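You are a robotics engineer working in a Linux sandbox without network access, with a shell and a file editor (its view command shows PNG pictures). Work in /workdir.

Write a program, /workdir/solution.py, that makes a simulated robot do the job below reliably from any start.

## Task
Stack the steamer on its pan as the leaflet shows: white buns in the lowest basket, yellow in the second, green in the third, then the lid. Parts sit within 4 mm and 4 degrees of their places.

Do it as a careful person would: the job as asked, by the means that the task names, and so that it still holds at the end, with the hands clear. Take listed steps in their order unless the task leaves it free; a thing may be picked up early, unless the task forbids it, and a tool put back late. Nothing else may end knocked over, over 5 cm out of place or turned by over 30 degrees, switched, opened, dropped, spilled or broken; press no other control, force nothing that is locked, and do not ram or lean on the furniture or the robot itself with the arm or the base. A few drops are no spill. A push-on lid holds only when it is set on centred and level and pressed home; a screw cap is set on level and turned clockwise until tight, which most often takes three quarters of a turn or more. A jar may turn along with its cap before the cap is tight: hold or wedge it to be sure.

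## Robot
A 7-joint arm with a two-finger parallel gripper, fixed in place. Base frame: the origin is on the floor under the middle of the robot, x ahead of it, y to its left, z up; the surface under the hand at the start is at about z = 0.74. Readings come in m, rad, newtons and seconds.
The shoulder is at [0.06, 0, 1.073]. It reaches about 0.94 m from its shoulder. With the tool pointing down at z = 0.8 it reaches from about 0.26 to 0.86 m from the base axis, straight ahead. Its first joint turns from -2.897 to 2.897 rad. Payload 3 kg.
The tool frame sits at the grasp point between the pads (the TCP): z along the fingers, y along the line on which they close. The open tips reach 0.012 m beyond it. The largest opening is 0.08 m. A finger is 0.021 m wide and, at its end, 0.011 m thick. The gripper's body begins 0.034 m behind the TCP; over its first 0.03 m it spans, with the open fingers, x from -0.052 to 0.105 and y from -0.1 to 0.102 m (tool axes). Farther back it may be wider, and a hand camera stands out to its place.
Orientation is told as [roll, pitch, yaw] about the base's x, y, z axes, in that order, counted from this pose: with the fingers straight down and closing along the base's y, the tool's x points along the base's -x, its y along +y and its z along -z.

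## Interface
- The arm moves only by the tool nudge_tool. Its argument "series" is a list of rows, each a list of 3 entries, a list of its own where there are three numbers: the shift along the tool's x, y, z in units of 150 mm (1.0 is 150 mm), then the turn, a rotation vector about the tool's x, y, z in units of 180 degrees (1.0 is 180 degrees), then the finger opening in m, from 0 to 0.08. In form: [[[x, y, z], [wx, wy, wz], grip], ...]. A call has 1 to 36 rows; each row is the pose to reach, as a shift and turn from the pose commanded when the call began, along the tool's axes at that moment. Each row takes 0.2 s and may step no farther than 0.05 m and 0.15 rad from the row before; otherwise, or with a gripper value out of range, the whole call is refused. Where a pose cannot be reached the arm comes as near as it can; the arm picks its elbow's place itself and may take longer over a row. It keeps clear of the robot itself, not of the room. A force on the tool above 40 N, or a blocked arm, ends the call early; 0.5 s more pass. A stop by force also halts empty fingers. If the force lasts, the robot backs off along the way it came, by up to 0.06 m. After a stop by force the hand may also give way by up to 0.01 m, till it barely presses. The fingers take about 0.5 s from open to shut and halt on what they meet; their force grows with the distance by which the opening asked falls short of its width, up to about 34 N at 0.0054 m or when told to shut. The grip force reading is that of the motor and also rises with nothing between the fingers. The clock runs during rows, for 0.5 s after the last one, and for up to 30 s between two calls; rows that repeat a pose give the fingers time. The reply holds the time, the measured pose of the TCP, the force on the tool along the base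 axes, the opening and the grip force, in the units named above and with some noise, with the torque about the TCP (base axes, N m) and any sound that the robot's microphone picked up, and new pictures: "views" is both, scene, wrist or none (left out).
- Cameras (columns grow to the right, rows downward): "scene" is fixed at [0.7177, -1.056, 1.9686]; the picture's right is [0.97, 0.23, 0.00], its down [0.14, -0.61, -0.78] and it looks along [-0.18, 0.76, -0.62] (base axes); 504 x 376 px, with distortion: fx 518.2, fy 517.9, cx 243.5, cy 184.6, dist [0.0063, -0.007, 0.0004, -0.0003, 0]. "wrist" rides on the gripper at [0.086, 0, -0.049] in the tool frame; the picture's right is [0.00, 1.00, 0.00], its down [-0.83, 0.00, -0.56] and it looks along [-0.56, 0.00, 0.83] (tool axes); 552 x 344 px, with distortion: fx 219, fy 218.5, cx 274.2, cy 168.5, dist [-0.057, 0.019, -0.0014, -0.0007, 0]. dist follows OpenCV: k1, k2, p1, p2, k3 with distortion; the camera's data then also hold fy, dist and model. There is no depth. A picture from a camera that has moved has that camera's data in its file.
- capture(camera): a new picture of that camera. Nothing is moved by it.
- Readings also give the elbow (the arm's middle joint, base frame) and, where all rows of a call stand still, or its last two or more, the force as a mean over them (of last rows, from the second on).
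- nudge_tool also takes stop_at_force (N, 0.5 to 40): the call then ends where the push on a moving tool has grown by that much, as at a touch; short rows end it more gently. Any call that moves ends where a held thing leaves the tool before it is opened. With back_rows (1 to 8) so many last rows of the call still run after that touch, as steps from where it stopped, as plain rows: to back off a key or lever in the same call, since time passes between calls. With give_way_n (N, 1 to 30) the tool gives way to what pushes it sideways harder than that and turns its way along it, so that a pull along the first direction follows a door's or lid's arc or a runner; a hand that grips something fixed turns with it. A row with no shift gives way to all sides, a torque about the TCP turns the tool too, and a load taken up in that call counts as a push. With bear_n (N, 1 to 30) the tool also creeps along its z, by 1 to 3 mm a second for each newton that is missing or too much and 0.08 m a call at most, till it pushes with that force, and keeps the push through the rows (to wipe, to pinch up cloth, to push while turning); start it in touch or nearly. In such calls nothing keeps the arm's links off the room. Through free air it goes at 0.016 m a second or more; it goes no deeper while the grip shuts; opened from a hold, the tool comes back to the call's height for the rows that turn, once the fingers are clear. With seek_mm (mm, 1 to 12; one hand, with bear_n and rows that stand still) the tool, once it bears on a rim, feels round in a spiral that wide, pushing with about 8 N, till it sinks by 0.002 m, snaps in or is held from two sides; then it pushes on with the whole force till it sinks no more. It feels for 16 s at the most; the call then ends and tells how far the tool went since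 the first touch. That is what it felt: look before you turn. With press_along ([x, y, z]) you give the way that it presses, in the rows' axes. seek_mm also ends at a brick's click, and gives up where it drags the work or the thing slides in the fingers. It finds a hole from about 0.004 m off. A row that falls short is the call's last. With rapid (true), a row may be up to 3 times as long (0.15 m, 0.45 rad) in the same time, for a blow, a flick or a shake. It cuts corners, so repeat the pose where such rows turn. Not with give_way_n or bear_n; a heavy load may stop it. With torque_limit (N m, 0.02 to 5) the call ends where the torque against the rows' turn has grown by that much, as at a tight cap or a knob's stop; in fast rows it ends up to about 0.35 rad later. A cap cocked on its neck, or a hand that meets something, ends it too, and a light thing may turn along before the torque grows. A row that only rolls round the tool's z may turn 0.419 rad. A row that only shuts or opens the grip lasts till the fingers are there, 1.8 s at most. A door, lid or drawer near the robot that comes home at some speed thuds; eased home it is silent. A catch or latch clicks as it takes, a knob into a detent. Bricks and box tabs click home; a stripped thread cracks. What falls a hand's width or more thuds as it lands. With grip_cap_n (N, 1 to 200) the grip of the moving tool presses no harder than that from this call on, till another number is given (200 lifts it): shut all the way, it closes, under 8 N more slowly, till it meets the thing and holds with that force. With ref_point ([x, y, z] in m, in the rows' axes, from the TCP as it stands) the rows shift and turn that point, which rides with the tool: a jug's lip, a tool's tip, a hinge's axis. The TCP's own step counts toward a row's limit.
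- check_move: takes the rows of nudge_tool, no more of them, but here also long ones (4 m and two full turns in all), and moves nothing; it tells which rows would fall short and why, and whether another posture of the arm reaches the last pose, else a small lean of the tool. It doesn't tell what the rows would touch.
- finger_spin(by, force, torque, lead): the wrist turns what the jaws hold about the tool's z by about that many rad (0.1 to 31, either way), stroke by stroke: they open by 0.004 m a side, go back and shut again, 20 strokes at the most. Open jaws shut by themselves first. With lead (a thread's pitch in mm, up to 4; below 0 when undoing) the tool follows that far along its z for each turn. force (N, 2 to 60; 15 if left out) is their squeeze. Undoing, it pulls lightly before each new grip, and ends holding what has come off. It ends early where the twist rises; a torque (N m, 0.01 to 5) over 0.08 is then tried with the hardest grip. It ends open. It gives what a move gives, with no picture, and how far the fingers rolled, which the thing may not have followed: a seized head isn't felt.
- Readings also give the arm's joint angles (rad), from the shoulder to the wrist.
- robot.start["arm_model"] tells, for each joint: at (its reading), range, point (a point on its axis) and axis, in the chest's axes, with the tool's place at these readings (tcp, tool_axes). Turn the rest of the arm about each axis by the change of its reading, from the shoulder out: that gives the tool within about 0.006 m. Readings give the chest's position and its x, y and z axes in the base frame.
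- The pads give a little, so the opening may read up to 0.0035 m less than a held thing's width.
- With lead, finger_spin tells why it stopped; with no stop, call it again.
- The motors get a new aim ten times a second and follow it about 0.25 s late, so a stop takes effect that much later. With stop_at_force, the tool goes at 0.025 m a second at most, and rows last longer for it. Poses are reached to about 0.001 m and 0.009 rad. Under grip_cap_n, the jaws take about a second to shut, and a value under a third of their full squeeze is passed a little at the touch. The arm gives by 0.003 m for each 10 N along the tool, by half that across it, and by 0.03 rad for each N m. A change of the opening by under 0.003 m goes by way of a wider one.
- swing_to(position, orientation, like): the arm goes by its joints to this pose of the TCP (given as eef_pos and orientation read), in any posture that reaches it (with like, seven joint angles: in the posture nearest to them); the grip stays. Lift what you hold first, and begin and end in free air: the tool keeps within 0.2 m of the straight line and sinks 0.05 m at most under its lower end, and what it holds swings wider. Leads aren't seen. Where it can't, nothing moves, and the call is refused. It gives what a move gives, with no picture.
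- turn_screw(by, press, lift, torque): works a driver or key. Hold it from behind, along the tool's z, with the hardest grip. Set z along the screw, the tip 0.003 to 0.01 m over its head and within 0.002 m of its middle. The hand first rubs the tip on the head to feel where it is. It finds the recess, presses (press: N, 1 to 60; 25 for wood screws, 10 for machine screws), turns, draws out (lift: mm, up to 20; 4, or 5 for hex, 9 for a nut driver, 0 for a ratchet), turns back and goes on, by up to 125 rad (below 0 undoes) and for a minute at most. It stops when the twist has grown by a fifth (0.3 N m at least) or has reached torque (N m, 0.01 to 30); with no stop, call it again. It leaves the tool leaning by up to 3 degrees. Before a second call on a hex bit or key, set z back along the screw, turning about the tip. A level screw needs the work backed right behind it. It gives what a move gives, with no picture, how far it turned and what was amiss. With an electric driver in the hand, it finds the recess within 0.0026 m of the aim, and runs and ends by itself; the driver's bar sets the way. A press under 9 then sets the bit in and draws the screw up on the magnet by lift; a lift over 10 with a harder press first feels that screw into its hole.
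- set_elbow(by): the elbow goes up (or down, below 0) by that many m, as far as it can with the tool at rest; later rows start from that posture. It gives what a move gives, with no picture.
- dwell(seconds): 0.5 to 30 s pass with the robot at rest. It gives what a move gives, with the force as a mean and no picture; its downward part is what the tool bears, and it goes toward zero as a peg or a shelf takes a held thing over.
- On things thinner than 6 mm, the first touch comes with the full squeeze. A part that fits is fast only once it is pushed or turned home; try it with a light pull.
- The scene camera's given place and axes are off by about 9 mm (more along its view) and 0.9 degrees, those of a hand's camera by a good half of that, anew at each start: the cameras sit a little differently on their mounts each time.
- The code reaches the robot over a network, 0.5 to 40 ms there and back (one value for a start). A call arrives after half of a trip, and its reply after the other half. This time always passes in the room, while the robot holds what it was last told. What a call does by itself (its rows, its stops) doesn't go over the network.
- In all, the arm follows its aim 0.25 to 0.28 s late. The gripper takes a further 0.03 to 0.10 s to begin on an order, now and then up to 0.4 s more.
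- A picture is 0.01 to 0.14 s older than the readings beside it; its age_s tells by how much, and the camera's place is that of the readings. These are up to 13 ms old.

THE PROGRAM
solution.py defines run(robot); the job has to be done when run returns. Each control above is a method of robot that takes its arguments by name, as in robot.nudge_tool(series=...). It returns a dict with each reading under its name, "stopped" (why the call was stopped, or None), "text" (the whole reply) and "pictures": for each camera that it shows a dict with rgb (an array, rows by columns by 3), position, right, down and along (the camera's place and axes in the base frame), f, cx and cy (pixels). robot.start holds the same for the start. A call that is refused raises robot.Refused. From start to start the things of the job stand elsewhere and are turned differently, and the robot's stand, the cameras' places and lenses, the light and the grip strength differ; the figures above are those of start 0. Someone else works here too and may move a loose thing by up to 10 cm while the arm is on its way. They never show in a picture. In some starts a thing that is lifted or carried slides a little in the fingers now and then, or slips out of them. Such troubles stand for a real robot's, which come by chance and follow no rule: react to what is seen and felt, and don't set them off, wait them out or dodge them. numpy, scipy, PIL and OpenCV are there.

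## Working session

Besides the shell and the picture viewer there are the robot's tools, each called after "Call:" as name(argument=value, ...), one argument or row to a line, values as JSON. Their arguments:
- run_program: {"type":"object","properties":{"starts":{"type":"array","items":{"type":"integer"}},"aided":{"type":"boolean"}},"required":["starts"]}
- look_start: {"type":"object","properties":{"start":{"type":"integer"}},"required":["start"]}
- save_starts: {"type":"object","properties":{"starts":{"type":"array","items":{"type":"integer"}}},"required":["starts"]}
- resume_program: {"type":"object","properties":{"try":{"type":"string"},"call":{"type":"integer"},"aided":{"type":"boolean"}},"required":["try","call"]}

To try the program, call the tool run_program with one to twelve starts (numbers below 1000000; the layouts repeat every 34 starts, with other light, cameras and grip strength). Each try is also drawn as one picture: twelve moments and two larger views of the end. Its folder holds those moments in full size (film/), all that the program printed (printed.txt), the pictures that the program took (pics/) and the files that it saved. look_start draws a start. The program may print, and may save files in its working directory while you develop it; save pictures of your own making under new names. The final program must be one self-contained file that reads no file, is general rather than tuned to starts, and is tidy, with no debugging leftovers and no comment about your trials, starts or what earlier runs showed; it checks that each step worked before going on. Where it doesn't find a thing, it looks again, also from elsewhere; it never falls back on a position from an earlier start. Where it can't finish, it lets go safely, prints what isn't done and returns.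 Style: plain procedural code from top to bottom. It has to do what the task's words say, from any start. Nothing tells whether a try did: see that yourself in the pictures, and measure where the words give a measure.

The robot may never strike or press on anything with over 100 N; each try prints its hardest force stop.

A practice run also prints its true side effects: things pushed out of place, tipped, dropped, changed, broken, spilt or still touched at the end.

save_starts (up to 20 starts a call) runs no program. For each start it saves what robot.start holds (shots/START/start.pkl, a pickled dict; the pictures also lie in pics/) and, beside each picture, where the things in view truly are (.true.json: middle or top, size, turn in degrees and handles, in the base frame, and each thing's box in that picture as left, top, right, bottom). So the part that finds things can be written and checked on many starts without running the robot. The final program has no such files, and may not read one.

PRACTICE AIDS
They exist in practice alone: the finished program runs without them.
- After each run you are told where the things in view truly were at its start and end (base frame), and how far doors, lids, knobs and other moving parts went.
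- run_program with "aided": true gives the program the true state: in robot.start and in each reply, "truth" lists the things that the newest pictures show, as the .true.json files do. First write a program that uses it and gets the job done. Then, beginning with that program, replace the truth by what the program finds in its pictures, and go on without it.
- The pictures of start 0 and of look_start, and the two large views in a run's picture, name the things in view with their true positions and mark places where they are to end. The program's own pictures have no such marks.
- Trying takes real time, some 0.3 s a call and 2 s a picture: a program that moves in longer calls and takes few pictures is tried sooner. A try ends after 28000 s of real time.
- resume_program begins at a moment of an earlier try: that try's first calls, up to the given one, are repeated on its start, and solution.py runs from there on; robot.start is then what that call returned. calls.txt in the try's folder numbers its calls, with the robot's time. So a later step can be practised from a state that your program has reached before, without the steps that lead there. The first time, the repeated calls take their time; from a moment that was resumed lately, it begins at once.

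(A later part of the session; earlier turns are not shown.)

```bash
cd /workdir && cat src/a_head.py src/dev.py src/f_job.py
```

```text
"""Stack the steamer on its pan as the leaflet shows.

Pan, basket, three white buns, basket, three yellow buns, basket, three green buns, lid.
Everything is found with the hand camera. A survey from above lists the parts; each part is then measured from
close by, gripped, lowered until it rests, and looked at again. After a trouble the robot surveys anew and goes
on from what it sees. Lengths are in m, angles in rad.
"""
import contextlib
import itertools

import cv2
import numpy as np
from scipy import ndimage
from scipy.optimize import least_squares
from scipy.spatial.transform import Rotation

# The parts. Heights count from a part's underside.
RIM_R = 0.0815                                  # collar of the pan and of a basket
PAN_H, PAN_SEAT = 0.070, 0.062
HANDLE_R, HANDLE_H = 0.1035, 0.047
BASKET_H, BASKET_SEAT, LINER_H = 0.052, 0.044, 0.0104
WALL_R, WALL_FACETS = 0.074, 16                 # where the fingers pinch a basket
STITCH_PITCH = np.radians(4.1)                  # between the three dark lines on each quarter of its collar
LID_R, LID_H, KNOB_R, KNOB_H = 0.075, 0.022, 0.0125, 0.046
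BUN_R, BUN_H, BUN_WAIST = 0.0245, 0.032, 0.011
BUN_RING = 0.0365                               # the buns' distance from a basket's middle
TRAY_HALF, TRAY_H, TRAY_FLOOR = 0.1125, 0.012, 0.004
LEAFLET_HALF, LEAFLET_H, LEAFLET_LEAN = 0.21, 0.265, np.radians(30)
COLOURS = ("white", "yellow", "green")
KINDS = ("basket", "lid", "green", "yellow", "white")
LINER_HOLES = np.array([[0.0, 0.0, LINER_H]] + [
    [r * np.cos(2 * np.pi * i / n), r * np.sin(2 * np.pi * i / n), LINER_H]
    for r, n in ((0.0182, 6), (0.0351, 12), (0.052, 18)) for i in range(n)])
BUN_PROFILE = np.array([                        # (radius, height)
    (0.0175, 0), (0.0207, 0.0015), (0.0224, 0.004), (0.0237, 0.007), (0.0239, 0.011), (0.0234, 0.015),
    (0.0221, 0.019), (0.0192, 0.023), (0.0152, 0.0265), (0.0095, 0.0295), (0.004, 0.031)])
BUN_RESTS = np.radians([93, 152, 180])          # tilts at which a toppled bun stays
BUN_LEANS = np.radians([35, 65, 122])           # and those between, where something props it
PLEATS, PLEAT_TWIST = 12, 20.0                  # on a bun's top; the twist is in rad for each m of radius
TINTS = {"white": (1 / 3, 1 / 3, 1 / 3), "yellow": (0.5, 0.5, -1), "green": (-0.8, 1.6, -0.8)}

# The robot.
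TOOL_DOWN = np.diag([-1.0, 1.0, -1.0])
UP = np.array([0.0, 0.0, 1.0])
OPEN = 0.08
BUN_GRIPS = (                                   # a bun's waist in the tool's x and z, and what that grip costs
    (0.006, 0.007, 0), (0.006, 0.011, 0.3), (0.006, 0.014, 3), (0.0105, 0.011, 3), (0.0135, 0.011, 6))
FAR_GRIPS = (                                   # the same for a pinch with the fingertips, at the arm's full stretch
    (0.007, 0.0185, 10), (0.0105, 0.022, 14), (0.014, 0.0255, 18))
RIGHTING_LEANS = np.arange(-9, 17) / 10         # of the hand, as it lets go of a toppled bun
MAST, MAST_R = np.array([-0.18, 0.17]), 0.03    # the pole on the robot's stand
CLEAR_OF_MAST = 1.7                             # up to this turn of the first joint
CAMERA_AT = np.array([0.086, 0.0, -0.049])
CAMERA_ALONG = np.array([-0.5607, 0.0, 0.828])
UPPER_ARM, FOREARM, ELBOW_KINK = 0.316, 0.384, 0.0825
WRIST_BACK, WRIST_ASIDE = 0.207, 0.088
SPAN_MIN, SPAN_MAX = 0.226, 0.7155              # from the shoulder to the wrist
JOINTS_MIN = np.array([-2.7, -1.6, -2.7, 0.2, -1.6, 0.2, -3.52])
JOINTS_MAX = np.array([2.7, 1.6, 2.7, 3.0, 1.6, 3.0, 1.95])
HAND_BALLS = np.array(                          # (x, y, z, radius) in the tool's axes
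    [(0, 0.054, -0.077, 0.054), (0, -0.052, -0.08, 0.051), (0, 0, -0.095, 0.055)]
    + [(0, 0, z, 0.06) for z in (-0.14, -0.18, -0.22, -0.26)] + [(0.088, 0, -0.06, 0.024)])
HAND_CORNERS = np.array(                        # points on the hand's underside and sides
    [(x, y, -0.034) for x in np.linspace(-0.032, 0.032, 5) for y in np.linspace(-0.102, 0.102, 9)]
    + [(x, y, z) for x in (-0.032, 0.032) for y in (-0.102, 0.102) for z in (-0.05, -0.07, -0.1, -0.125)]
    + [(x, y, z) for x, z in ((-0.044, -0.0415), (-0.056, -0.0415), (-0.056, -0.06), (-0.056, -0.085), (0.05, -0.048),
                              (0.07, -0.048), (0.09, -0.048), (0.106, -0.048)) for y in (-0.022, 0.022)])
FOREARM_BALLS = np.array(                       # from the wrist: y along its hinge, z along the forearm
    [(0, -0.012, 0, 0.066), (0, 0.035, 0, 0.066), (0, 0.075, 0, 0.072), (0, 0.08, -0.06, 0.06),
     (0, 0.075, -0.12, 0.06), (0, 0.04, -0.18, 0.07), (0, 0, -0.24, 0.075), (0, 0, -0.3, 0.075)])

MAX_STALLS = 18                                 # steps without headway before the program gives up

arm = {}                                        # the robot and its latest readings
world = {}                                      # what has been found so far


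class Trouble(Exception):
    """A step went wrong; the program looks again and tries anew."""


# ---------------------------------------------------------------- geometry

def turn(vector):
    return Rotation.from_rotvec(vector).as_matrix()


def turn_z(angle):
    return turn([0.0, 0.0, angle])


def heading(angle):
    """Level unit vector(s) at an angle from the base's x."""
    return np.stack([np.cos(angle), np.sin(angle), np.zeros_like(angle)], -1)


def wrap(angle, period=2 * np.pi):
    return (angle + period / 2) % period - period / 2


def unit(vectors):
    return vectors / np.linalg.norm(vectors, axis=-1, keepdims=True)


def apart(a, b):
    """Level distance."""
    return float(np.hypot(a[0] - b[0], a[1] - b[1]))


def azimuth_of(place):
    """Direction of a place as seen from the shoulder."""
    return float(np.arctan2(place[1] - arm["shoulder"][1], place[0] - arm["shoulder"][0]))


def yaw_of(axes):
    return float(np.arctan2(axes[1, 0], axes[0, 0]))


def tilt_of(axes):
    return float(np.arccos(np.clip(axes[2, 2], -1, 1)))


def circle(radius, height, count=72):
    return radius * heading(np.arange(count) * 2 * np.pi / count) + height * UP


def all_turns(count, axes=np.eye(3)):
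    """The axes, turned about the upright in even steps."""
    return Rotation.from_rotvec(np.arange(count)[:, None] * 2 * np.pi / count * UP).as_matrix() @ axes


def tool_axes(yaw, lean=0.0):
    """The tool pointing down; a lean above 0 raises the camera's side."""
    return turn_z(yaw) @ TOOL_DOWN @ turn([0.0, lean, 0.0])

import time, pickle
np.set_printoptions(precision=4, suppress=True, linewidth=200)
view_log = []
_file = open("log.txt", "a") if "OFFLINE" not in globals() else sys.stdout
def log(*a):
    print(f"[{arm.get('t', 0):.0f}] #{arm.get('n', 0)}", *[round(float(x), 4) if isinstance(x, (float, np.floating)) else x for x in a], file=_file, flush=True)
def dump(name):
    pickle.dump(({k: v for k, v in arm.items() if k != "robot"}, world), open(f"{name}.pkl", "wb"))
def log_world(groups):
    log("pan", world["pan"]["p"], *[(k, world[k] and (world[k]["p"][:2], round(np.degrees(yaw_of(world[k]["R"]))))) for k in ("tray", "leaflet")])
    log("loose", *[f"{g['kind']}({g['p'][0]:.3f},{g['p'][1]:.3f}){g.get('score', 9):.2f}" for g in world["loose"]])
    log("others", *[f"{g['kind']}({g['p'][0]:.3f},{g['p'][1]:.3f}){g['score']:.2f}" for g in groups if g["score"] > 0.25 and not any(g is t for t in world["loose"])])
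import copy, sys
class Recorder:
    def __init__(self, robot):
        self.robot, self.start, self.Refused, self.n, self.file = robot, robot.start, robot.Refused, 0, open("record.pkl", "ab")
    def __getattr__(self, name):
        def call(**k):
            reply = getattr(self.robot, name)(**k); self.n += 1; arm["n"] = self.n
            frame, names = sys._getframe(1), []
            while frame and frame.f_code.co_name != "run": names.append(frame.f_code.co_name); frame = frame.f_back
            row = {"n": self.n, "name": name, "by": names, "reply": {a: b for a, b in reply.items() if a not in ("pictures", "text")}}
            if name == "capture": row.update(arm={a: b for a, b in arm.items() if a != "robot"}, world=world)
            else: row["args"] = k
            if "truth" in reply: arm["truth"] = reply["truth"]
            pickle.dump(row, self.file); self.file.flush()
            if reply.get("stopped") and k.get("stop_at_force") != 2 and name != "capture": self.capture(camera="wrist"); self.capture(camera="scene")
            return reply
        return call

# ---------------------------------------------------------------- close looks

def not_found(thing):
    avoid(arm["joints"])
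    thing["measured"] = False
    world["missed"].append((thing["kind"], thing["p"]))
    return Trouble(f"the {name_of(thing['kind'])} is not where it was")


def find_pan():
    pan = world["pan"]
    for roll, distance in ((None, 0.2), (1.5, 0.24)):
        view = look_at(pan["p"] + PAN_H * UP, distance, (0.42, 0.2, 0.0), roll)
        place = measure_pan(view, pan["p"], 0.014)
        axes = None if place is None else read_handles(view, place)
        if axes is not None:
            pan.update(p=place, R=axes)
            return
    raise not_found(pan)


def find_basket(basket):
    """Its liner gives the pose; a slanting look at its stitches tells which way it is turned. True if they showed."""
    for leans, roll in (((0.3, 0.1, -0.1), None), ((0.0, -0.2), 1.5)):
        pose = measure_basket(look_at(basket["p"] + LINER_H * UP, 0.19, leans, roll), guesses_round(basket["p"]))
        if pose:
            break
    else:
        raise not_found(basket)
    basket.update(p=pose[0], R=pose[1])
    for roll in (None, 0.8, -0.8, 2.0, 0.0):
        axes = read_stitches(look_at(basket["p"] + 0.04 * UP, 0.25, (-0.48, -0.35, -0.2), roll), *pose)
        log("stitches", roll, axes is not None and np.degrees(yaw_of(axes)))
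        if axes is not None:
            basket["R"] = axes
            return True
    return False


def find_lid(lid):
    for leans, roll in (((0.42, 0.2, 0.0), None), ((0.2, 0.0, -0.2), 1.5)):
        view = look_at(lid["p"] + LID_H * UP, 0.14, leans, roll)
        pose = measure_lid(view, lid["p"], np.eye(3), 0.016)
        if pose:
            lid.update(p=pose[0], R=pose[1])
            return
    raise not_found(lid)


def follow_top(view):
    """Measure the top basket and follow the stack if it has been shifted. True if it shows."""
    top = world["stack"][-1]
    pose = measure_basket(view, [(top["p"], top["R"])], least=8)
    if pose is None:
        spotted = [(place, top["R"]) for kind, place, _ in spot_things(view, top["p"][2]) if kind == "basket"]
        pose = measure_basket(view, spotted, least=8)
    if pose is None or abs(pose[0][2] - top["p"][2]) > 0.015:
        return False
    if apart(pose[0], top["p"]) > 0.006:
        twist = turn_z(yaw_of(pose[1] @ top["R"].T))
        for thing in [world["pan"]] + world["stack"][:-1] + world["laid"]:
            thing["p"] = np.r_[pose[0][:2], top["p"][2]] + twist @ (thing["p"] - top["p"])
            thing["R"] = twist @ thing["R"]
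    top.update(p=np.r_[pose[0][:2], top["p"][2]], R=turn_z(yaw_of(pose[1])))
    return True


def find_stray():
    """The basket or lid that has fallen on the stack, or None."""
    kind, seat, axes = next_kind(), next_seat(), basket_turns()[0]
    view = look_at(seat + LINER_H * UP, 0.2, (0.42, 0.2, 0.0))
    if kind == "basket":
        spotted = [(place, axes) for seen, place, _ in spot_things(view, seat[2]) if seen == kind]
        pose = measure_basket(view, spotted[:1] + guesses_round(seat, axes))
    else:
        pixels = project(view, plane_grid(seat + LID_H * UP, 0.04, 0.004))
        covered = tan_share(sample(view["red"], pixels), sample(view["yellow"], pixels)).mean() > 0.5
        pose = covered and measure_lid(view, seat, axes, 0.04, np.eye(6)[:5])
    log("stray", pose and (pose[0] - seat, np.degrees(tilt_of(pose[1]))))
    if pose and pose[0][2] > seat[2] - 0.02 and apart(pose[0], seat) < RIM_R:
        return {"kind": kind, "p": pose[0], "R": pose[1]}
    return None


def stack_middle():
    """Halfway between the pan's axis and the top basket's, at that basket's height."""
    top = (world["stack"] or [world["pan"]])[-1]["p"]
    return np.r_[(top[:2] + world["pan"]["p"][:2]) / 2, top[2]]


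def bun_places():
    return stack_middle() + circle(BUN_RING, LINER_H, 3) @ world["pan"]["R"].T


def in_stack(thing):
    return apart(thing["p"], world["pan"]["p"]) < RIM_R


def inspect_buns():
    """Note which buns lie right in the top basket; the others in it count as loose."""
    top, colour = world["stack"][-1], COLOURS[len(world["stack"]) - 1]
    world["loose"] = [thing for thing in world["loose"] if not in_stack(thing)]
    elsewhere = sum(thing["kind"] == colour and thing.get("score", 1) > 0.5 for thing in world["loose"])
    looks = []
    view_log.clear()
    for distance, roll in ((0.15, None), (0.15, 2.2), (0.2, 0.7), (0.26, -0.8)):
        view = look_at(top["p"] + LINER_H * UP, distance, (0.42, 0.2, 0.0), roll)
        if follow_top(view):
            looks.append(buns_in(view, top, colour))
            if len(looks[-1]) + elsewhere >= 3:
                break
    if not looks:
        raise Trouble("the top basket is not in sight")
    world["laid"] = [bun for bun in world["laid"] if bun["kind"] != colour]
    for bun in max(looks, key=len):
        miss = min(apart(bun["p"], goal) for goal in bun_places())
        log("inspect", colour, bun["p"], miss, len(looks), view_log)
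        world["laid" if not is_toppled(bun) and near_enough(miss - 0.0003) else "loose"].append(bun)


def spots_under(bun, reach):
    middle = middle_of(bun)
    return patch(np.r_[middle[:2], support_at(middle)], reach)


def measure_again(thing, views):
    """Update a thing's pose from the pictures taken on the way to it."""
    kind, view = thing["kind"], views[-1]
    if kind == "basket":
        pose = measure_basket(view, [(thing["p"], thing["R"])], least=8 if in_stack(thing) else 14)
    elif kind == "lid":
        pose = measure_lid(view, thing["p"], thing["R"], 0.012, np.eye(6)[:5 if in_stack(thing) else 2])
    else:
        bun = None
        if is_toppled(thing) and len(views) > 1:
            bun = measure_toppled(views, kind, spots_under(thing, 0.008), thing["R"])
        bun = bun or measure_bun(view, kind, spots_under(thing, 0.018), thing["R"])
        pose = bun and (bun["p"], bun["R"])
    if pose is None:
        raise not_found(thing)
    log("seen", kind, pose[0], "moved", pose[0] - thing["p"], view_log[-1:])
    thing.update(p=pose[0], R=pose[1], measured=True)


def measure_held():
    """Update where the held basket or lid sits in the fingers."""
    view, held = photo(), arm["held"]
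    place, axes = arm["p"] + arm["R"] @ held["p"], arm["R"] @ held["R"]
    x, y, z = arm["R"].T
    if held["kind"] == "basket":
        swung = [turn(angle * way) for angle, way in ((0, y), (0.15, y), (-0.15, y), (0.15, x), (-0.15, x))]
        pose = measure_basket(view, [(arm["p"] + R @ (place - arm["p"]), R @ axes) for R in swung], least=10)
    else:
        freedoms = np.array([[*way, 0, 0, 0] for way in (x, z, y)] + [[0, 0, 0, *way] for way in (x, y)])
< truncated lines 320-457 >
...id(arm["joints"])
        raise Trouble(f"the fingers met something on the way to the {name_of(kind)}")
    set_grip(0, cap=15 if kind in COLOURS else 200)
    log("closed", arm["width"], arm["p"] - place)
    off_waist = kind in COLOURS and (is_toppled(thing) or apart(place, thing["p"]) > 0.02)
    if not -0.005 < openings_for(kind)[3] - arm["width"] < (0.021 if off_waist else 0.005):
        avoid(arm["joints"])
        set_grip(opening)
        raise Trouble(f"the fingers missed the {name_of(kind)}")
    if kind in COLOURS:
        bun, share = fit_bun(photo(), kind, spots_under(thing, 0.006), [thing["R"]])
        log("gripped", (bun["p"] - thing["p"]) @ arm["R"], share)
        thing["p"] = bun["p"] if share > 0.7 else thing["p"]
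    pose = arm["R"].T @ thing["R"]
    between = (thing["p"] - arm["p"]) @ arm["R"]
    between[1] = -(offset @ axes)[1]
    arm["held"] = {"kind": kind, "p": between, "R": pose, "width": arm["width"], "toppled": is_toppled(thing)}


def release():
    """Open the fingers a little and draw them out upwards."""
    opening = openings_for(arm["held"]["kind"])[2]
    arm["held"] = None
    set_grip(opening)
    rise(0.024, step=0.003)
    rise(0.04)
    set_grip(OPEN)


def take(thing, goal=None):
    """Grip a loose thing and lift it."""
    grip(thing, goal)
    world.update(loose=without(world["loose"], thing), laid=without(world["laid"], thing))
    rise(0.02, step=0.004)
    rise(0.05)


def put(place, axes):
    """Lower the held thing to a pose until it rests, let go and rise. Returns the thing."""
    kind = arm["held"]["kind"]
    slack = 0.01 if kind in COLOURS else 0.004
    for _ in range(2):
        tool, pose = held_at(place, axes)
        travel(pull_in_reach(tool + 0.065 * UP, pose, margin=0.001), pose)
        if kind not in COLOURS:
            measure_held()
        tool, pose = held_at(place, axes)
        if not any(creep(tool + height * UP, pose, step, force=3)
                   for height, step in ((0.045, 0.005), (0.013, 0.004), (0.003, 0.002))):
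            if not glide(tool - 0.007 * UP, pose, step=0.001, force=2):
                raise Trouble(f"there is nothing under the {name_of(kind)}")
        log("touch", arm["p"] - tool)
        if arm["p"][2] < tool[2] + slack:
            release()
            return {"kind": kind, "p": place, "R": axes}
        avoid(arm["joints"])
        rise(0.05)
    raise Trouble(f"the {name_of(kind)} does not go down")


def free_spots(radius):
    """Free places on the table, between those where parts have stood, the handiest first."""
    spots = np.array([[*(a + share * (b - a)), world["table"]] for share in (0, 0.25, 0.5, 0.75, 1)
                      for a, b in itertools.combinations(world["area"], 2)]).reshape(-1, 3)
    room = np.minimum(gap_to(spots + 0.006 * UP, obstacles(), within=0.2) - radius, 0.08)
    cost = [0.3 * apart(spot, arm["p"]) + abs(apart(spot, arm["shoulder"]) - 0.56) for spot in spots] - 4 * room
    chosen = []
    for i in np.argsort(cost):
        if room[i] > 0.008 and all(apart(spots[i], other) > 0.05 for other in chosen + world["blocked"][-4:]):
            chosen.append(spots[i])
    return chosen


def put_aside():
    """Set the held thing down on the table, where it is easy to take again."""
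    kind, turns = arm["held"]["kind"], all_turns(36)
    if arm["held"]["toppled"]:
        return right_bun()
    best = (np.inf, None, None)
    for spot in free_spots(BUN_R if kind in COLOURS else RIM_R):
        cost, i = choose_turn(spot, turns)
        if kind in COLOURS:
            cost += 2 * min(upright_at(spot + 0.02 * UP, OPEN, obstacles(levels=COLOURS.index(kind) + 1))[0], 10)
        best = min(best, (cost, spot, turns[i]), key=lambda option: option[0])
        if best[0] < 2.5:
            break
    if best[1] is None:
        raise Trouble(f"there is no free spot for the {name_of(kind)}")
    log("aside", best[0], best[1])
    world["blocked"].append(best[1])
    world["loose"].append(put(*best[1:]))
    world["blocked"].pop()


def right_bun():
    """Swing the toppled bun's top upwards and let go as low as the hand can get, so that it rocks onto its base."""
    held, ways = arm["held"], []
    poses = [tool_axes(0, lean) @ held["R"] for lean in RIGHTING_LEANS]
    for spot in free_spots(BUN_R):
        cramped = 60 * max(0.085 - gap_to(spot + 0.006 * UP[None], obstacles())[0], 0)
        for pose in poses:
            turns = all_turns(36, pose)
            places = np.array([resting(spot, axes) for axes in turns])
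            fall = max(0.008 - over_table(*held_at(places, turns)).min(), 0.003)
            cost, i = choose_turn(places + fall * UP, turns)
            cost += cramped + 100 * fall + np.interp(tilt_of(pose), (0.7, 1.05, 1.35, np.pi), (0, 3, 14, 24))
            ways.append((cost, places[i] + fall * UP, turns[i], spot))
    cost, place, axes, spot = min(ways, key=lambda way: way[0], default=[np.inf] * 4)
    if not np.isfinite(cost):
        raise Trouble(f"there is no free spot for the {name_of(held['kind'])}")
    log("righting", cost, place, np.degrees(tilt_of(axes)), "fall", place[2] - resting(spot, axes)[2], "lean", np.degrees(tilt_of(-held_at(place, axes)[1])))
    world["blocked"].append(spot)
    tool, pose = held_at(place, axes)
    travel(pull_in_reach(tool + 0.05 * UP, pose, margin=0.001), pose)
    if creep(tool, pose, step=0.004, force=3) and arm["p"][2] > tool[2] + 0.01:
        avoid(arm["joints"])
        raise Trouble(f"the {name_of(held['kind'])} does not go down")
    release()
    world["blocked"].pop()
    world["loose"].append({"kind": held["kind"], "p": spot, "R": np.eye(3)})
    raise Trouble(f"the {name_of(held['kind'])} may have rolled")


# ---------------------------------------------------------------- the job

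def near_enough(miss):
    """Whether a part may stay where it is; each near miss since the last headway allows a little more."""
    fine = miss < min(0.002 + 0.0003 * world["near_misses"], 0.0031)
    world["near_misses"] += not fine and miss < 0.004
    return fine


def next_kind():
    """The kind of part that the leaflet asks for next."""
    level = len(world["stack"])
    if level and still_needed(COLOURS[level - 1]):
        return COLOURS[level - 1]
    return "basket" if level < 3 else "lid"


def next_seat():
    """Where the underside of the next basket, or of the lid, belongs."""
    return np.r_[stack_middle()[:2], world["table"] + PAN_SEAT + BASKET_SEAT * len(world["stack"])]


def basket_turns():
    return all_turns(2, world["pan"]["R"] @ turn_z(np.pi / 2))


def clear_shadow():
    """Move buns that lie in a loose basket, or that would be hard to reach behind the taller stack."""
    level = len(world["stack"])
    for bun in [thing for thing in world["loose"] if thing["kind"] in COLOURS]:
        def cost_at(levels):
            used_up = COLOURS[level:min(levels, COLOURS.index(bun["kind"]))]
            gone = [thing for thing in world["loose"] if thing["kind"] in used_up]
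            return choose_grip(bun, obstacles(bun, *gone, levels=levels))[0]

        costs = [cost_at(levels) for levels in range(level, COLOURS.index(bun["kind"]) + 2)]
        last_chance = costs[-1] > costs[0] + 2.5 and min(costs[1:]) > costs[0] + 0.3
        if last_chance or support_at(bun["p"]) > world["table"] + TRAY_FLOOR:
            log("shadow", np.array(costs))
            take(bun)
            put_aside()


def make_room(thing):
    """If the fingers have hardly any room round a thing, move the neighbour that is in their way."""
    def effort(part, *gone):
        return choose_grip(part, obstacles(part, *gone))[0]

    now = effort(thing)
    if now < 6:
        return
    in_sight = world["loose"] + [bun for bun in world["laid"] if bun["kind"] == thing["kind"]]
    for other in sorted(without(in_sight, thing), key=lambda other: apart(other["p"], thing["p"]))[:4]:
        if max(effort(thing, other), effort(other)) < now - 4:
            log("room", other["kind"], other["p"], now)
            if other["kind"] == "basket":
                find_basket(other)
            take(other)
            put_aside()
            return


def take_off(thing):
    """Move a basket or lid that lies wrongly on the stack to the table, and check the buns under it."""
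    take(thing)
    put_aside()
    if world["stack"]:
        inspect_buns()


def add_basket():
    if not world["stack"]:
        find_pan()
    clear_shadow()
    basket = min(loose("basket"), key=lambda thing: apart(thing["p"], world["pan"]["p"]))
    turn_known = find_basket(basket)
    make_room(basket)
    if not turn_known:
        take(basket)
        put_aside()
        return
    seat, turns = next_seat(), basket_turns()
    take(basket, (seat, turns[0], 2))
    basket = put(seat, turns[choose_turn(seat, turns)[1]])
    world["loose"].append(basket)
    view = look_at(seat + LINER_H * UP, 0.15, (0.42, 0.2, 0.0))
    pose = measure_basket(view, guesses_round(seat, basket["R"]))
    if pose is None:
        raise Trouble("the basket is not on the stack")
    basket.update(p=pose[0], R=pose[1])
    log("placed basket", pose[0] - seat, np.degrees(tilt_of(pose[1])))
    if apart(pose[0], seat) < 0.005 and abs(pose[0][2] - seat[2]) < 0.0025 and tilt_of(pose[1]) < np.radians(2):
        basket.update(p=np.r_[pose[0][:2], seat[2]], R=turn_z(yaw_of(pose[1])))
        world["stack"].append(world["loose"].pop())
    else:
        take_off(basket)


def top_is_askew():
    top = world["stack"][-1]
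    twist = wrap(yaw_of(top["R"] @ basket_turns()[0].T), np.pi)
    return not near_enough(max(apart(top["p"], world["pan"]["p"]), 0.05 * abs(twist)))


def centre_top():
    """Slide the top basket, with what is in it, onto the pan's axis."""
    top = world["stack"][-1]
    log("centring", top["p"] - world["pan"]["p"])
    axes = max(basket_turns(), key=lambda axes: np.trace(axes.T @ top["R"]))
    grip(top)
    glide(*held_at(np.r_[world["pan"]["p"][:2], top["p"][2]], axes), step=0.001, force=8)
    release()
    top["R"] = axes
    inspect_buns()


def add_bun(colour):
    top = world["stack"][-1]["p"]
    bun = min(loose(colour), key=lambda thing: apart(thing["p"], top))
    make_room(bun)
    others = [thing for thing in world["laid"] + without(world["loose"], bun)
              if thing["kind"] == colour and in_stack(thing)]
    free = [goal for goal in bun_places() if all(apart(goal, other["p"]) > 0.03 for other in others)]
    goal = min(free, key=lambda place: apart(place, bun["p"])) if in_stack(bun) else free[0]
    take(bun, (goal, world["pan"]["R"], 36))
    turns = all_turns(180)
    cost, best = choose_turn(goal, turns)
    log("put cost", cost)
    if np.isfinite(cost):
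        world["laid"].append(put(goal, turns[best]))
        inspect_buns()
    else:
        put_aside()


def knob_height(lid):
    """How far the lid's knob stands above where it should, felt with the fingertips."""
    knob = lid["p"] + (KNOB_H + 0.012) * UP
    pose = upright_at(knob + 0.01 * UP, 0, obstacles())[1]
    travel(knob + 0.025 * UP, pose)
    set_grip(0.004)
    creep(knob + 0.008 * UP, pose, step=0.003, force=3)
    glide(knob - 0.006 * UP, pose, step=0.001, force=2)
    height = arm["p"][2] - knob[2]
    rise(0.04)
    set_grip(OPEN)
    return height


def add_lid():
    lid = loose("lid")[0]
    find_lid(lid)
    make_room(lid)
    seat, turns = next_seat(), all_turns(4, world["pan"]["R"])
    take(lid, (seat, turns[0], 4))
    lid = put(seat, turns[choose_turn(seat, turns)[1]])
    world["loose"].append(lid)
    find_lid(lid)
    twist, height = wrap(yaw_of(lid["R"] @ turns[0].T), np.pi / 2), knob_height(lid)
    log("placed lid", lid["p"] - seat, np.degrees(twist), height)
    if near_enough(max(apart(lid["p"], world["pan"]["p"]) - 0.0005, 0.05 * abs(twist), height)):
        world["laid"].append(world["loose"].pop())
    else:
        lid["p"] = lid["p"] + max(height, 0) * UP
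        take_off(lid)


def next_step():
    kind = next_kind()
    if world["stack"] and top_is_askew():
        centre_top()
    elif kind == "basket":
        add_basket()
    elif kind == "lid":
        add_lid()
    else:
        add_bun(kind)


def free_hand():
    """After a trouble: get clear, and set down whatever is still held."""
    if arm["held"]:
        put_aside()
    else:
        rise(0.07 if arm["p"][2] < world["table"] + 0.3 else 0.0, step=0.006)
        set_grip(OPEN)


def recover():
    """After a trouble: free the hand and see what is on the stack."""
    free_hand()
    if world["pan"] is None or "R" not in world["pan"]:
        return
    stray = None if next_kind() in COLOURS else find_stray()
    world["loose"] = [thing for thing in world["loose"] if thing["kind"] in COLOURS or not in_stack(thing)]
    if stray:
        world["loose"].append(stray)
        take_off(stray)
    elif world["stack"]:
        inspect_buns()


def withdraw():
    """End with an empty hand, well above the work; what is still held is set down on what lies under it."""
    with contextlib.suppress(Trouble, arm["robot"].Refused):
        free_hand()
    with contextlib.suppress(Trouble, arm["robot"].Refused):
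        if arm["held"]:
            glide(np.r_[arm["p"][:2], world["table"]], arm["R"], step=0.004, force=3)
            release()
    with contextlib.suppress(Trouble, arm["robot"].Refused):
        view_from(azimuth_of(arm["p"]), 0.49)


def run(robot):
    robot = Recorder(robot)  # dev
    arm.update(robot=robot, grip=OPEN, held=None, failed=[])
    take_reading(robot.start)
    arm["aim"] = (arm["p"], arm["R"])
    arm["shoulder"] = np.array(robot.start["chest position"]) + robot.start["arm_model"]["point"][0]
    world.update(mount=np.zeros(6), table=0.74, pan=None, tray=None, leaflet=None,
                 loose=[], stack=[], laid=[], area=[], missed=[], blocked=[], near_misses=0)
    most, stalls, troubles, surveyed = 0, 0, 0, False
    if "RESUME" in globals(): most, troubles, surveyed = RESUME()  # dev
    while still_needed("lid") and stalls < MAX_STALLS:
        try:
            if not surveyed:
                if troubles:
                    recover()
                survey(offset=np.radians((0, 8, -8)[troubles % 3]))
                surveyed = True
            next_step()
        except (Trouble, robot.Refused, ValueError) as trouble:
            print(f"Looking again: {trouble}.")
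            log("TROUBLE", trouble); dump(f"trouble{troubles}")
            troubles, surveyed = troubles + 1, False
        count = len(world["stack"]) + len(world["laid"])
        stalls += 1
        if count > most:
            most, stalls, world["near_misses"], world["blocked"], arm["failed"] = count, 0, 0, [], []
    withdraw()
    missing = [f"{still_needed(kind)} {name_of(kind)}(s)" for kind in KINDS if still_needed(kind)]
    print(f"Not done. Not in place: {', '.join(missing)}." if missing else "The steamer is stacked.")
```

```bash
cd /workdir && cat src/d_move.py src/e_survey.py
```

```text
# ---------------------------------------------------------------- the arm and what it could touch

def angle_about(axis, start, end):
    return np.arctan2((np.cross(start, end) * axis).sum(-1), (start * end).sum(-1))


def posture(places, axes):
    """Joint angles with the elbow up, and the span from shoulder to wrist, for arrays of tool poses."""
    upper, lower = np.hypot(UPPER_ARM, ELBOW_KINK), np.hypot(FOREARM, ELBOW_KINK)
    fingers = axes[..., 2]
    flange = places - WRIST_BACK * fingers - arm["shoulder"]
    guide = unit(flange * [1, 1, 0])
    for _ in range(6):
        aside = unit((guide * fingers).sum(-1, keepdims=True) * fingers - guide)
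        wrist = flange + WRIST_ASIDE * aside
        span, outward = np.linalg.norm(wrist, axis=-1), unit(wrist * [1, 1, 0])
        at_wrist = np.arccos(np.clip((span ** 2 + lower ** 2 - upper ** 2) / (2 * span * lower), -1, 1))
        slope = np.arcsin(wrist[:, 2] / span) - at_wrist - np.arctan(ELBOW_KINK / FOREARM)
        guide = unit(outward * np.maximum(np.cos(slope), 0.25)[:, None] + UP * np.sin(slope)[:, None])
    forearm = outward * np.cos(slope)[:, None] + UP * np.sin(slope)[:, None]
    at_shoulder = np.arccos(np.clip((span ** 2 + upper ** 2 - lower ** 2) / (2 * span * upper), -1, 1))
    forward = np.arccos(wrist[:, 2] / span) - at_shoulder - np.arctan(ELBOW_KINK / UPPER_ARM)
    hinge = np.cross(fingers, aside)
    joints = np.c_[np.arctan2(wrist[:, 1], wrist[:, 0]), forward, np.zeros(len(places)), np.pi / 2 - slope - forward,
                   angle_about(forearm, np.cross(UP, outward), hinge), angle_about(hinge, forearm, fingers),
                   wrap(angle_about(fingers, aside, axes[..., 0]) + np.pi / 4) - np.pi / 4]
    return joints, span


def from_mast(joints):
    """The gap between the forearm and the mast."""
    return (np.linalg.norm(limbs_at(joints)[2][..., :2] - MAST, axis=2) - FOREARM_BALLS[:, 3]).min(axis=1) - MAST_R


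def reachable(joints, span):
    in_range = (joints > JOINTS_MIN) & (joints < JOINTS_MAX)
    return (span > SPAN_MIN) & (span < SPAN_MAX) & in_range.all(axis=1) & (from_mast(joints) > 0)


def avoid(joints):
    """Remember a posture that ended badly."""
    arm["failed"] = arm["failed"][-7:] + [joints]


def unease(joints):
    """A cost for postures near the mast, and for those like the ones that ended badly."""
    likeness = [np.maximum(1 - np.abs(joints - failed).max(axis=1) / 0.5, 0) for failed in arm["failed"]]
    return 30 * np.maximum(0.04 - from_mast(joints), 0) + 2.5 * sum(likeness)


def limbs_at(joints):
    """The tool's places and axes, and the middles of the forearm's balls, at these joint angles."""
    upper = Rotation.from_euler("ZYZ", joints[:, :3]).as_matrix()
    bent = upper @ Rotation.from_euler("Y", joints[:, 3:4]).as_matrix()
    wrist = arm["shoulder"] + upper @ [ELBOW_KINK, 0, UPPER_ARM] + bent @ [-ELBOW_KINK, 0, FOREARM]
    forearm = bent @ Rotation.from_euler("Z", joints[:, 4:5]).as_matrix()
    hand = forearm @ Rotation.from_euler("Y", joints[:, 5:6]).as_matrix()
    return (wrist + hand @ [-WRIST_ASIDE, 0, WRIST_BACK], hand @ Rotation.from_euler("Z", joints[:, 6:]).as_matrix(),
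            wrist[:, None] + FOREARM_BALLS[:, :3] @ forearm.transpose(0, 2, 1))


def finger_points(openings):
    """Points on the tips and outer faces of the fingers at each opening, in the tool's axes."""
    profile = [(0, 0.012), (0.006, 0.012), (0.0117, 0.012), (0.0117, 0.004), (0.017, -0.004)]
    profile += [(0.022, z) for z in (-0.004, -0.014, -0.024)]
    return np.array([(x, side * (opening / 2 + y), z) for opening in openings for side in (-1, 1)
                     for y, z in profile for x in np.array([-1, 0, 1]) * (0.0095 if z > 0 else 0.0105)])


def load_balls():
    """Balls in the tool's axes that cover what the hand holds."""
    held = arm["held"]
    if held is None:
        return np.zeros((0, 4))
    if held["kind"] in COLOURS:
        points, radius = circle(0.012, 0.0125, 6), 0.0125
    else:
        points, radius = np.r_[circle(0.07, 0.01, 16), circle(0.04, 0.01, 8), circle(0.072, 0.03, 16)], 0.01
    return np.c_[held["p"] + points @ held["R"].T, np.full(len(points), radius)]


def rings_of(thing):
    """A thing as upright rings: (x, y, inner radius, outer radius, top)."""
    x, y, z = thing["p"]
    if is_toppled(thing):
        return [(*middle_of(thing)[:2], -1, BUN_R, middle_of(thing)[2] + BUN_R)]
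    if thing["kind"] in COLOURS:
        return [(x, y, -1, BUN_R, z + 0.022), (x, y, -1, 0.018, z + BUN_H)]
    if thing["kind"] == "lid":
        return [(x, y, -1, LID_R, z + LID_H), (x, y, -1, KNOB_R, z + KNOB_H)]
    if thing["kind"] == "basket":
        return [(x, y, -1, 0.075, z + LINER_H), (x, y, 0.068, RIM_R, z + BASKET_SEAT),
                (x, y, 0.0765, RIM_R, z + BASKET_H)]
    if "R" not in thing:
        return [(x, y, -1, HANDLE_R + 0.006, z + PAN_H)]
    handles = [thing["p"] + side * 0.085 * thing["R"][:, 0] for side in (-1, 1)]
    return [(x, y, -1, RIM_R, z + PAN_H)] + [(h[0], h[1], -1, 0.033, z + HANDLE_H + 0.005) for h in handles]


def without(things, *left_out):
    return [thing for thing in things if not any(thing is other for other in left_out)]


def obstacles(*left_out, levels=0):
    """Rings for all things but those left out; levels raises the stack to that many baskets."""
    things = without(world["loose"] + world["stack"] + world["laid"], *left_out)
    rings = [ring for thing in things for ring in rings_of(thing)]
    if world["pan"]:
        rings += rings_of(world["pan"])
        if levels > len(world["stack"]):
            x, y, z = world["pan"]["p"]
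            rings.append((x, y, -1, RIM_R, z + PAN_H + levels * BASKET_SEAT))
    return np.array(rings).reshape(-1, 5)


def outside(a, b):
    """Distance from a corner, given the distances from its two faces."""
    return np.where((a > 0) & (b > 0), np.hypot(a, b), np.maximum(a, b))


def gap_to(points, rings, within=0.12):
    """Distance of points from the rings, the tray and the leaflet; far rings are left out."""
    flat = points.reshape(-1, 3)
    low, high = flat.min(axis=0), flat.max(axis=0)
    off = np.linalg.norm(rings[:, :2] - np.clip(rings[:, :2], low[:2], high[:2]), axis=1)
    rings = rings[(off < rings[:, 3] + within) & (low[2] < rings[:, 4] + within)]
    radius = np.hypot(points[..., 0, None] - rings[:, 0], points[..., 1, None] - rings[:, 1])
    gap = outside(np.maximum(rings[:, 2] - radius, radius - rings[:, 3]), points[..., 2, None] - rings[:, 4])
    gap = gap.min(axis=-1, initial=within)
    if world["tray"]:
        local = (points - world["tray"]["p"]) @ world["tray"]["R"]
        beyond = np.abs(local[..., :2]).max(-1) - TRAY_HALF
        gap = np.minimum(gap, outside(np.abs(beyond + 0.004) - 0.006, local[..., 2] - TRAY_H))
        gap = np.minimum(gap, outside(beyond, local[..., 2] - TRAY_FLOOR))
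    if world["leaflet"]:
        x, y, z = np.moveaxis((points - world["leaflet"]["p"]) @ world["leaflet"]["R"], -1, 0)
        in_front = outside(z * np.sin(LEAFLET_LEAN) - x * np.cos(LEAFLET_LEAN), z - LEAFLET_H)
        gap = np.minimum(gap, outside(in_front, np.abs(y) - LEAFLET_HALF) - 0.004)
    return gap


def over_table(places, axes):
    """The hand's height over the table at each pose."""
    corners, middles = (places[:, 2:] + axes[:, 2] @ points.T for points in (HAND_CORNERS, HAND_BALLS[:, :3]))
    return np.c_[corners, middles - HAND_BALLS[:, 3]].min(axis=1) - world["table"]


def clearance(places, axes, joints, openings, rings, loaded=False):
    """The least gap round the fingers, hand and forearm at each pose."""
    balls = np.r_[HAND_BALLS, load_balls()] if loaded else HAND_BALLS
    fingers, corners, middles = (places[:, None] + points @ axes.transpose(0, 2, 1)
                                 for points in (finger_points(openings), HAND_CORNERS, balls[:, :3]))
    forearm = limbs_at(joints)[2]
    return np.c_[gap_to(fingers, rings, within=0.03),
                 gap_to(corners, rings * [1, 1, 0, 1, 1] - [0, 0, 1, 0, 0], within=0.03),
                 gap_to(middles, rings, within=0.09) - balls[:, 3],
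                 np.minimum(gap_to(forearm, rings), forearm[..., 2] - world["table"]) - FOREARM_BALLS[:, 3],
                 over_table(places, axes)].min(axis=1)


def pull_in_reach(place, axes, margin=0.015):
    """The place, shifted towards or away from the shoulder until the arm reaches it with ease."""
    outward = unit((place - arm["shoulder"]) * [1, 1, 0])
    for _ in range(3):
        span = posture(place[None], axes[None])[1][0]
        place = place + outward * (np.clip(span, SPAN_MIN + margin, SPAN_MAX - margin) - span)
    return place


# ---------------------------------------------------------------- moving

def take_reading(reply):
    arm["t"] = reply["t"]  # dev
    arm["p"] = np.array(reply["eef_pos"], float)
    arm["R"] = Rotation.from_euler("xyz", reply["orientation"]).as_matrix() @ TOOL_DOWN
    arm["width"], arm["joints"] = reply["grip_width"], np.array(reply["joint angles"], float)


def command(control, aim, **arguments):
    """Carry out a move to the aimed pose and check that nothing fell. Returns why it stopped early, or None."""
    reply = control(**arguments)
    take_reading(reply)
    held, stopped = arm["held"], reply["stopped"]
    arm["aim"] = (arm["p"], arm["R"]) if stopped or np.linalg.norm(aim[0] - arm["p"]) > 0.005 else aim
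    if stopped: log("stopped", stopped[:90], arm["p"], reply["contact_force"], arguments.get("stop_at_force"))
    if not stopped and np.linalg.norm(aim[0] - arm["p"]) > 0.003: log("SHORT", arm["p"] - aim[0], reply["text"][:200])
    if held and (arm["width"] < 0.5 * held["width"] or "left the tool" in (stopped or "")):
        arm["held"] = None
        raise Trouble(f"the {name_of(held['kind'])} slipped out")
    return stopped


def photo():
    """A hand camera picture, taken once the arm has come to rest."""
    command(arm["robot"].dwell, arm["aim"], seconds=0.5)
    picture = arm["robot"].capture(camera="wrist")["pictures"]["wrist"]
    if "gains" not in world:
        world["gains"] = white_balance(picture)
    view = make_view(picture, arm["p"], arm["width"])
    arm["R"] = view["tool"]
    return view


def name_of(kind):
    return f"{kind} bun" if kind in COLOURS else kind


def glide(place, axes, step=0.025, force=None):
    """Move a short way in a straight line; with force, stop at a touch. Returns why it stopped, or None."""
    start, start_axes = arm["aim"]
    shift, spin = (place - start) @ start_axes, Rotation.from_matrix(start_axes.T @ axes).as_rotvec()
    count = min(int(max(np.linalg.norm(shift) / step, np.linalg.norm(spin) / 0.1)) + 1, 35)
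    rows = [[(share * shift / 0.15).tolist(), (share * spin / np.pi).tolist(), arm["grip"]]
            for share in np.r_[np.arange(1, count + 1) / count, 1]]
    return command(arm["robot"].nudge_tool, (place, axes), series=rows, **({"stop_at_force": force} if force else {}))


def creep(place, axes, step, force):
    """A guarded move; a second, slow try tells a touch from a jolt. True if something is in the way."""
    return bool(glide(place, axes, step, force) and glide(place, axes, 0.001, force))


def set_grip(opening, cap=None):
    arm["grip"] = float(opening)
    rows = [[[0, 0, 0], [0, 0, 0], arm["grip"]]] * 3
    command(arm["robot"].nudge_tool, arm["aim"], series=rows, **({"grip_cap_n": cap} if cap else {}))


def raised(place, axes, height, radii):
    """The place lifted to a height, its distance from the shoulder kept within the radii and within reach."""
    radius = np.clip(apart(place, arm["shoulder"]), *radii)
    return pull_in_reach(arm["shoulder"] * [1, 1, 0] + radius * heading(azimuth_of(place)) + height * UP, axes, 0.002)


def spare_room(corners):
    """By how much a way through these postures is wider than it has to be; near its ends less will do."""
    joints = np.concatenate([np.linspace(a, b, int(np.abs(b - a).max() / 0.04) + 2)
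                             for a, b in zip(corners, corners[1:])])
    places, axes, _ = limbs_at(joints)
    gaps = clearance(places, axes, joints, [arm["width"]], obstacles(), loaded=True)
    needed = np.full(len(gaps), 0.025)
    for end in (0, -1):
        needed = np.minimum(needed, gaps[end] - 0.002 + 0.15 * np.linalg.norm(places - places[end], axis=1))
    mast = from_mast(joints)
    return min((gaps - needed).min(), 3 * (mast.min() - min(mast[0] - 0.002, mast[-1] - 0.002, 0.005)))


def ways_to(place, axes, goal):
    """Ways to a pose as postures to pass through, the lowest first. A load stays low while there is room."""
    def postures(poses):
        joints, span = posture(*map(np.array, zip(*poses)))
        if len(poses) > 2:
            joints[1:-1, 0] = np.minimum(joints[1:-1, 0], CLEAR_OF_MAST)
        return [*joints[reachable(joints, span)], goal]

    for rest in (0.18, 0.24, 0.3):
        if arm["held"] and place[2] > arm["p"][2] + 0.03 and apart(place, arm["p"]) > rest + 0.04:
            (p,), (R,), _ = limbs_at(goal + (arm["joints"] - goal)[None] * rest / apart(place, arm["p"]))
            yield postures([(np.r_[p[:2], height], R) for height in (arm["p"][2] + 0.012, place[2] + 0.005)])
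    yield [goal]
    lowest = max(arm["p"][2], place[2])
    for height in np.arange(lowest, max(lowest + 0.01, world["table"] + 0.46), 0.04):
        for radii in ((0, 1), (0.42, 0.68), (0.5, 0.55)):
            yield postures([(raised(p, R, height, limits), R) for p, R, limits in (
                (arm["p"], arm["R"], (0, 1)), (arm["p"], arm["R"], radii),
                (place, axes, radii), (place, axes, (0, 1)))])


def plan_path(place, axes):
    """The first way to a pose that is clear, or else the widest."""
    goal, best = posture(place[None], axes[None])[0][0], (-np.inf, None)
    for corners in ways_to(place, axes, goal):
        best = max(best, (spare_room([arm["joints"]] + corners), corners), key=lambda option: option[0])
        if best[0] >= 0:
            break
    if arm["held"] and apart(place, arm["p"]) > 0.05: log("way", len(corners), best[0], apart(place, arm["p"]), limbs_at(np.array(corners))[0].round(3).tolist())
    if best[0] < -0.015:
        avoid(goal)
        raise Trouble("there is no clear way")
    return best[1]


def swing(place, axes, joints):
    orientation = Rotation.from_matrix(axes @ TOOL_DOWN).as_euler("xyz")
    try:
        stopped = command(arm["robot"].swing_to, (place, axes), position=place.tolist(),
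                          orientation=orientation.tolist(), like=joints.tolist())
    except arm["robot"].Refused as refusal:
        log("REFUSED", refusal, joints)
        stopped = "refused"
    if stopped:
        avoid(joints)
        raise Trouble("the arm was held up")


def travel(place, axes):
    """Go to a pose in free air and arrive with the elbow up."""
    corners = plan_path(place, axes)
    stops, last = [], arm["joints"]
    for corner in corners:
        if np.abs(corner - last).max() > 0.03:
            stops += list(np.linspace(last, corner, int(np.abs(corner - last)[:6].max()) + 2)[1:])
            last = corner
    for joints in stops[:-1]:
        places, poses, _ = limbs_at(joints[None])
        swing(places[0], poses[0], joints)
    swing(place, axes, corners[-1])


def roll_needed(joints):
    """How far the wrist has to roll from where it is."""
    return np.abs(joints[:, 6] - arm["joints"][6])


def look_at(point, distance, leans, roll=None):
    """Picture of a point from the easiest free direction. The view is 25 degrees off the tool's axis."""
    axes = np.array([tool_axes(yaw, lean) for lean in leans for yaw in np.radians(np.arange(0, 360, 10))])
    sight = axes @ unit(CAMERA_ALONG + [0.19, 0, 0])
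    eyes = point - distance * sight
    places = eyes - axes @ CAMERA_AT
    joints, span = posture(places, axes)
    clear = clearance(places, axes, joints, [OPEN], obstacles(), loaded=True) > 0.02
    cost = np.repeat(np.arange(len(leans)), 36) * 1.5 + 15 * np.maximum(0.3 - span, 0) + unease(joints)
    cost += roll_needed(joints) if roll is None else np.abs(joints[:, 6] + roll)
    cost += np.where(reachable(joints, span) & clear, 0, np.inf)
    if world["stack"] and apart(point, world["pan"]["p"]) > RIM_R:
        line = point - sight[:, None] * np.linspace(0.03, distance, 8)[:, None]
        top = world["stack"][-1]["p"]
        cost += 10 * (gap_to(line, np.array([[*top[:2], -1, RIM_R, top[2] + BASKET_H]])).min(axis=1) < 0)
    if not np.isfinite(cost.min()):
        raise Trouble("there is no place to look from")
    travel(places[cost.argmin()], axes[cost.argmin()])
    return photo()


# ---------------------------------------------------------------- the survey

def view_from(azimuth, radius):
    """A picture from high above, with the stack masked."""
    axes = tool_axes(azimuth, 0.33)
    place = arm["shoulder"] * [1, 1, 0] + radius * heading(azimuth) + (world["table"] + 0.43) * UP
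    travel(pull_in_reach(place, axes), axes)
    view = photo()
    if world["stack"]:
        outline = np.r_[world["pan"]["p"] + circle(RIM_R, 0), world["stack"][-1]["p"] + circle(RIM_R + 0.003, BASKET_H)]
        cv2.fillConvexPoly(view["free"], cv2.convexHull(np.round(project(view, outline)).astype(np.int32)), 0)
    return view


def sweep(offset):
    """Pictures of the whole work place, which lies round the pan."""
    if world["pan"] is None:
        first = azimuth_of(arm["p"])
        for azimuth in np.clip(first + offset + np.radians([0, -40, 40, -80, 80, -120, 120]), -2.2, 2.2):
            pans = [place for kind, place, score in spot_things(view_from(azimuth, 0.49), world["table"])
                    if kind == "pan" and score > 0.58]
            if pans:
                world["pan"] = {"kind": "pan", "p": pans[0]}
                break
        else:
            raise Trouble("the pan is not in sight")
    middle = azimuth_of(world["pan"]["p"]) + offset
    return [view_from(middle + np.radians(angle), radius) for angle, radius in
            ((-36, 0.49), (0, 0.49), (36, 0.49), (45, 0.66), (15, 0.66), (-15, 0.66), (-45, 0.66))]


def gather(views, within):
    """Sightings that agree from view to view, the surest first."""
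    sightings = [(score, kind, place, unit(camera(view)[0] - place)[2] ** 8)
                 for view in views for kind, place, score in spot_things(view, world["table"])]
    groups = []
    for score, kind, place, weight in sorted(sightings, key=lambda sighting: -sighting[0] * sighting[3]):
        reach = within if kind in COLOURS else 2 * within
        group = next((g for g in groups if g["kind"] == kind and apart(g["p"], place) < reach), None)
        if group is None:
            groups.append({"kind": kind, "p": place, "R": np.eye(3), "weight": weight, "scores": [score]})
        else:
            group["weight"] += weight
            group["p"] = group["p"] + (place - group["p"]) * weight / group["weight"]
            group["scores"].append(score)
    for group in groups:
        group["score"] = sum(sorted(group["scores"])[-3:]) / 3
        group["doubts"] = sum(apart(place, group["p"]) < 0.02
                              for kind, place in world["missed"] if kind == group["kind"])
    return sorted(groups, key=lambda group: -group["score"] * 0.6 ** group["doubts"])


def support_at(place):
    """Height of what a bun at this place would rest on."""
    for thing in world["loose"] + world["stack"][-1:]:
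        if thing["kind"] in ("basket", "lid") and apart(thing["p"], place) < 0.065:
            return thing["p"][2] + (LINER_H if thing["kind"] == "basket" else LID_H)
    tray = world["tray"]
    on_tray = tray and np.abs((place - tray["p"]) @ tray["R"]).max() < TRAY_HALF
    return world["table"] + (TRAY_FLOOR if on_tray else 0)


def still_needed(kind):
    return (1 if kind == "lid" else 3) - sum(thing["kind"] == kind for thing in world["stack"] + world["laid"])


def list_things(views, within=0.014):
    """Fill in the pan, tray, leaflet and the parts that are not yet stacked."""
    groups = gather(views, within)
    if not world["stack"]:
        pans = [group for group in groups if group["kind"] == "pan" and group["score"] > 0.3]
        world["pan"] = {"kind": "pan", "p": pans[0]["p"]} if pans else None
        if not pans:
            raise Trouble("the pan is not in sight")
    world["tray"] = find_tray(views) or world["tray"]
    world["leaflet"] = find_leaflet(views) or world["leaflet"]
    measured = [thing for thing in world["loose"] if thing.get("measured")]
    world["loose"] = [thing for thing in world["loose"] if in_stack(thing)]
    for kind in KINDS:
        fitting = [group for group in groups if group["kind"] == kind and is_plausible(group)]
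        world["loose"] += fitting[:max(still_needed(kind) - sum(thing["kind"] == kind for thing in world["loose"]), 0)]
    for thing in world["loose"]:
        if thing["kind"] in COLOURS and not in_stack(thing):
            thing["p"][2] = support_at(thing["p"])
        for before in measured:
            if before["kind"] == thing["kind"] and apart(before["p"], thing["p"]) < 0.008:
                thing.update(before)
    if world["mount"].any() and not world["area"]:
        world["area"] = [thing["p"][:2] for thing in world["loose"] if thing["score"] > 0.45]
    log_world(groups)


def is_plausible(thing):
    """Whether a sighting lies within reach and isn't a patch of something else."""
    place, leaflet = thing["p"], world["leaflet"]
    if apart(place, arm["shoulder"]) > 0.98 or apart(place, world["pan"]["p"]) < RIM_R + 0.015 or thing["score"] < 0.15:
        return False
    if leaflet:
        behind, along, _ = (place - leaflet["p"]) @ leaflet["R"]
        if behind > -0.005 and abs(along) < LEAFLET_HALF + 0.3 * behind:
            return False
    if thing["kind"] in COLOURS and thing["score"] > 0.8:
        return True
    return all(apart(place, other["p"]) > (0.035 if other["kind"] in COLOURS else RIM_R) for other in world["loose"])


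def guesses_round(place, axes=np.eye(3)):
    """Poses to start a search from, the likeliest first."""
    return [(place + shift, axes) for shift in np.r_[np.zeros((1, 3)), circle(0.022, 0, 6)]]


def calibrate():
    """Measure how the camera sits on the hand, and the table's height, from views of one liner."""
    basket = min(loose("basket"), key=lambda thing: abs(apart(thing["p"], arm["shoulder"]) - 0.52)
                 + max(0.45 - apart(thing["p"], MAST), 0))
    place, axes, looks = basket["p"], basket["R"], []
    for roll, lean, distance, aside in ((0, 0.4, 0.22, 0.12), (0, 0.4, 0.22, -0.12), (-1.3, 0.65, 0.17, 0),
                                        (0, -0.1, 0.17, 0), (1.3, 0.1, 0.2, 0), (2.6, 0.4, 0.16, 0)):
        aim = place + LINER_H * UP + aside * heading(azimuth_of(place) + np.pi / 2)
        view = look_at(aim, distance, (lean, 0.3, 0.0), roll)
        pose = measure_basket(view, guesses_round(place, axes))
        if pose:
            looks.append((view, *pair_holes(view, find_holes(view, *pose), *pose, 0.001)))
            place, axes = np.r_[pose[0][:2], world["table"]], turn_z(yaw_of(pose[1]))

    def errors(x):
        misses = [project(view, x[6:9] + holes @ turn_z(x[9]).T, x[:6]) - seen for view, holes, seen in looks]
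        return np.r_[np.concatenate(misses).ravel(), 30 * x[:6]]

    if len(looks) < 5:
        world["missed"].append(("basket", basket["p"]))
        raise Trouble("the basket is not where it was")
    fit = least_squares(errors, np.r_[np.zeros(6), place, yaw_of(axes)], loss="soft_l1", f_scale=0.3, x_scale=0.01)
    log("calibration", len(looks), fit.x, fit.fun.std())
    if fit.fun.std() > 0.25:
        raise Trouble("the views of the basket disagree")
    world["mount"], world["table"] = fit.x[:6], float(fit.x[8])


def loose(kind):
    things = [thing for thing in world["loose"] if thing["kind"] == kind]
    if not things:
        raise Trouble(f"no {name_of(kind)} is in sight")
    return things


def survey(offset):
    views = sweep(offset)
    if not world["mount"].any():
        list_things(views, within=0.022)
        calibrate()
    list_things(views)
```

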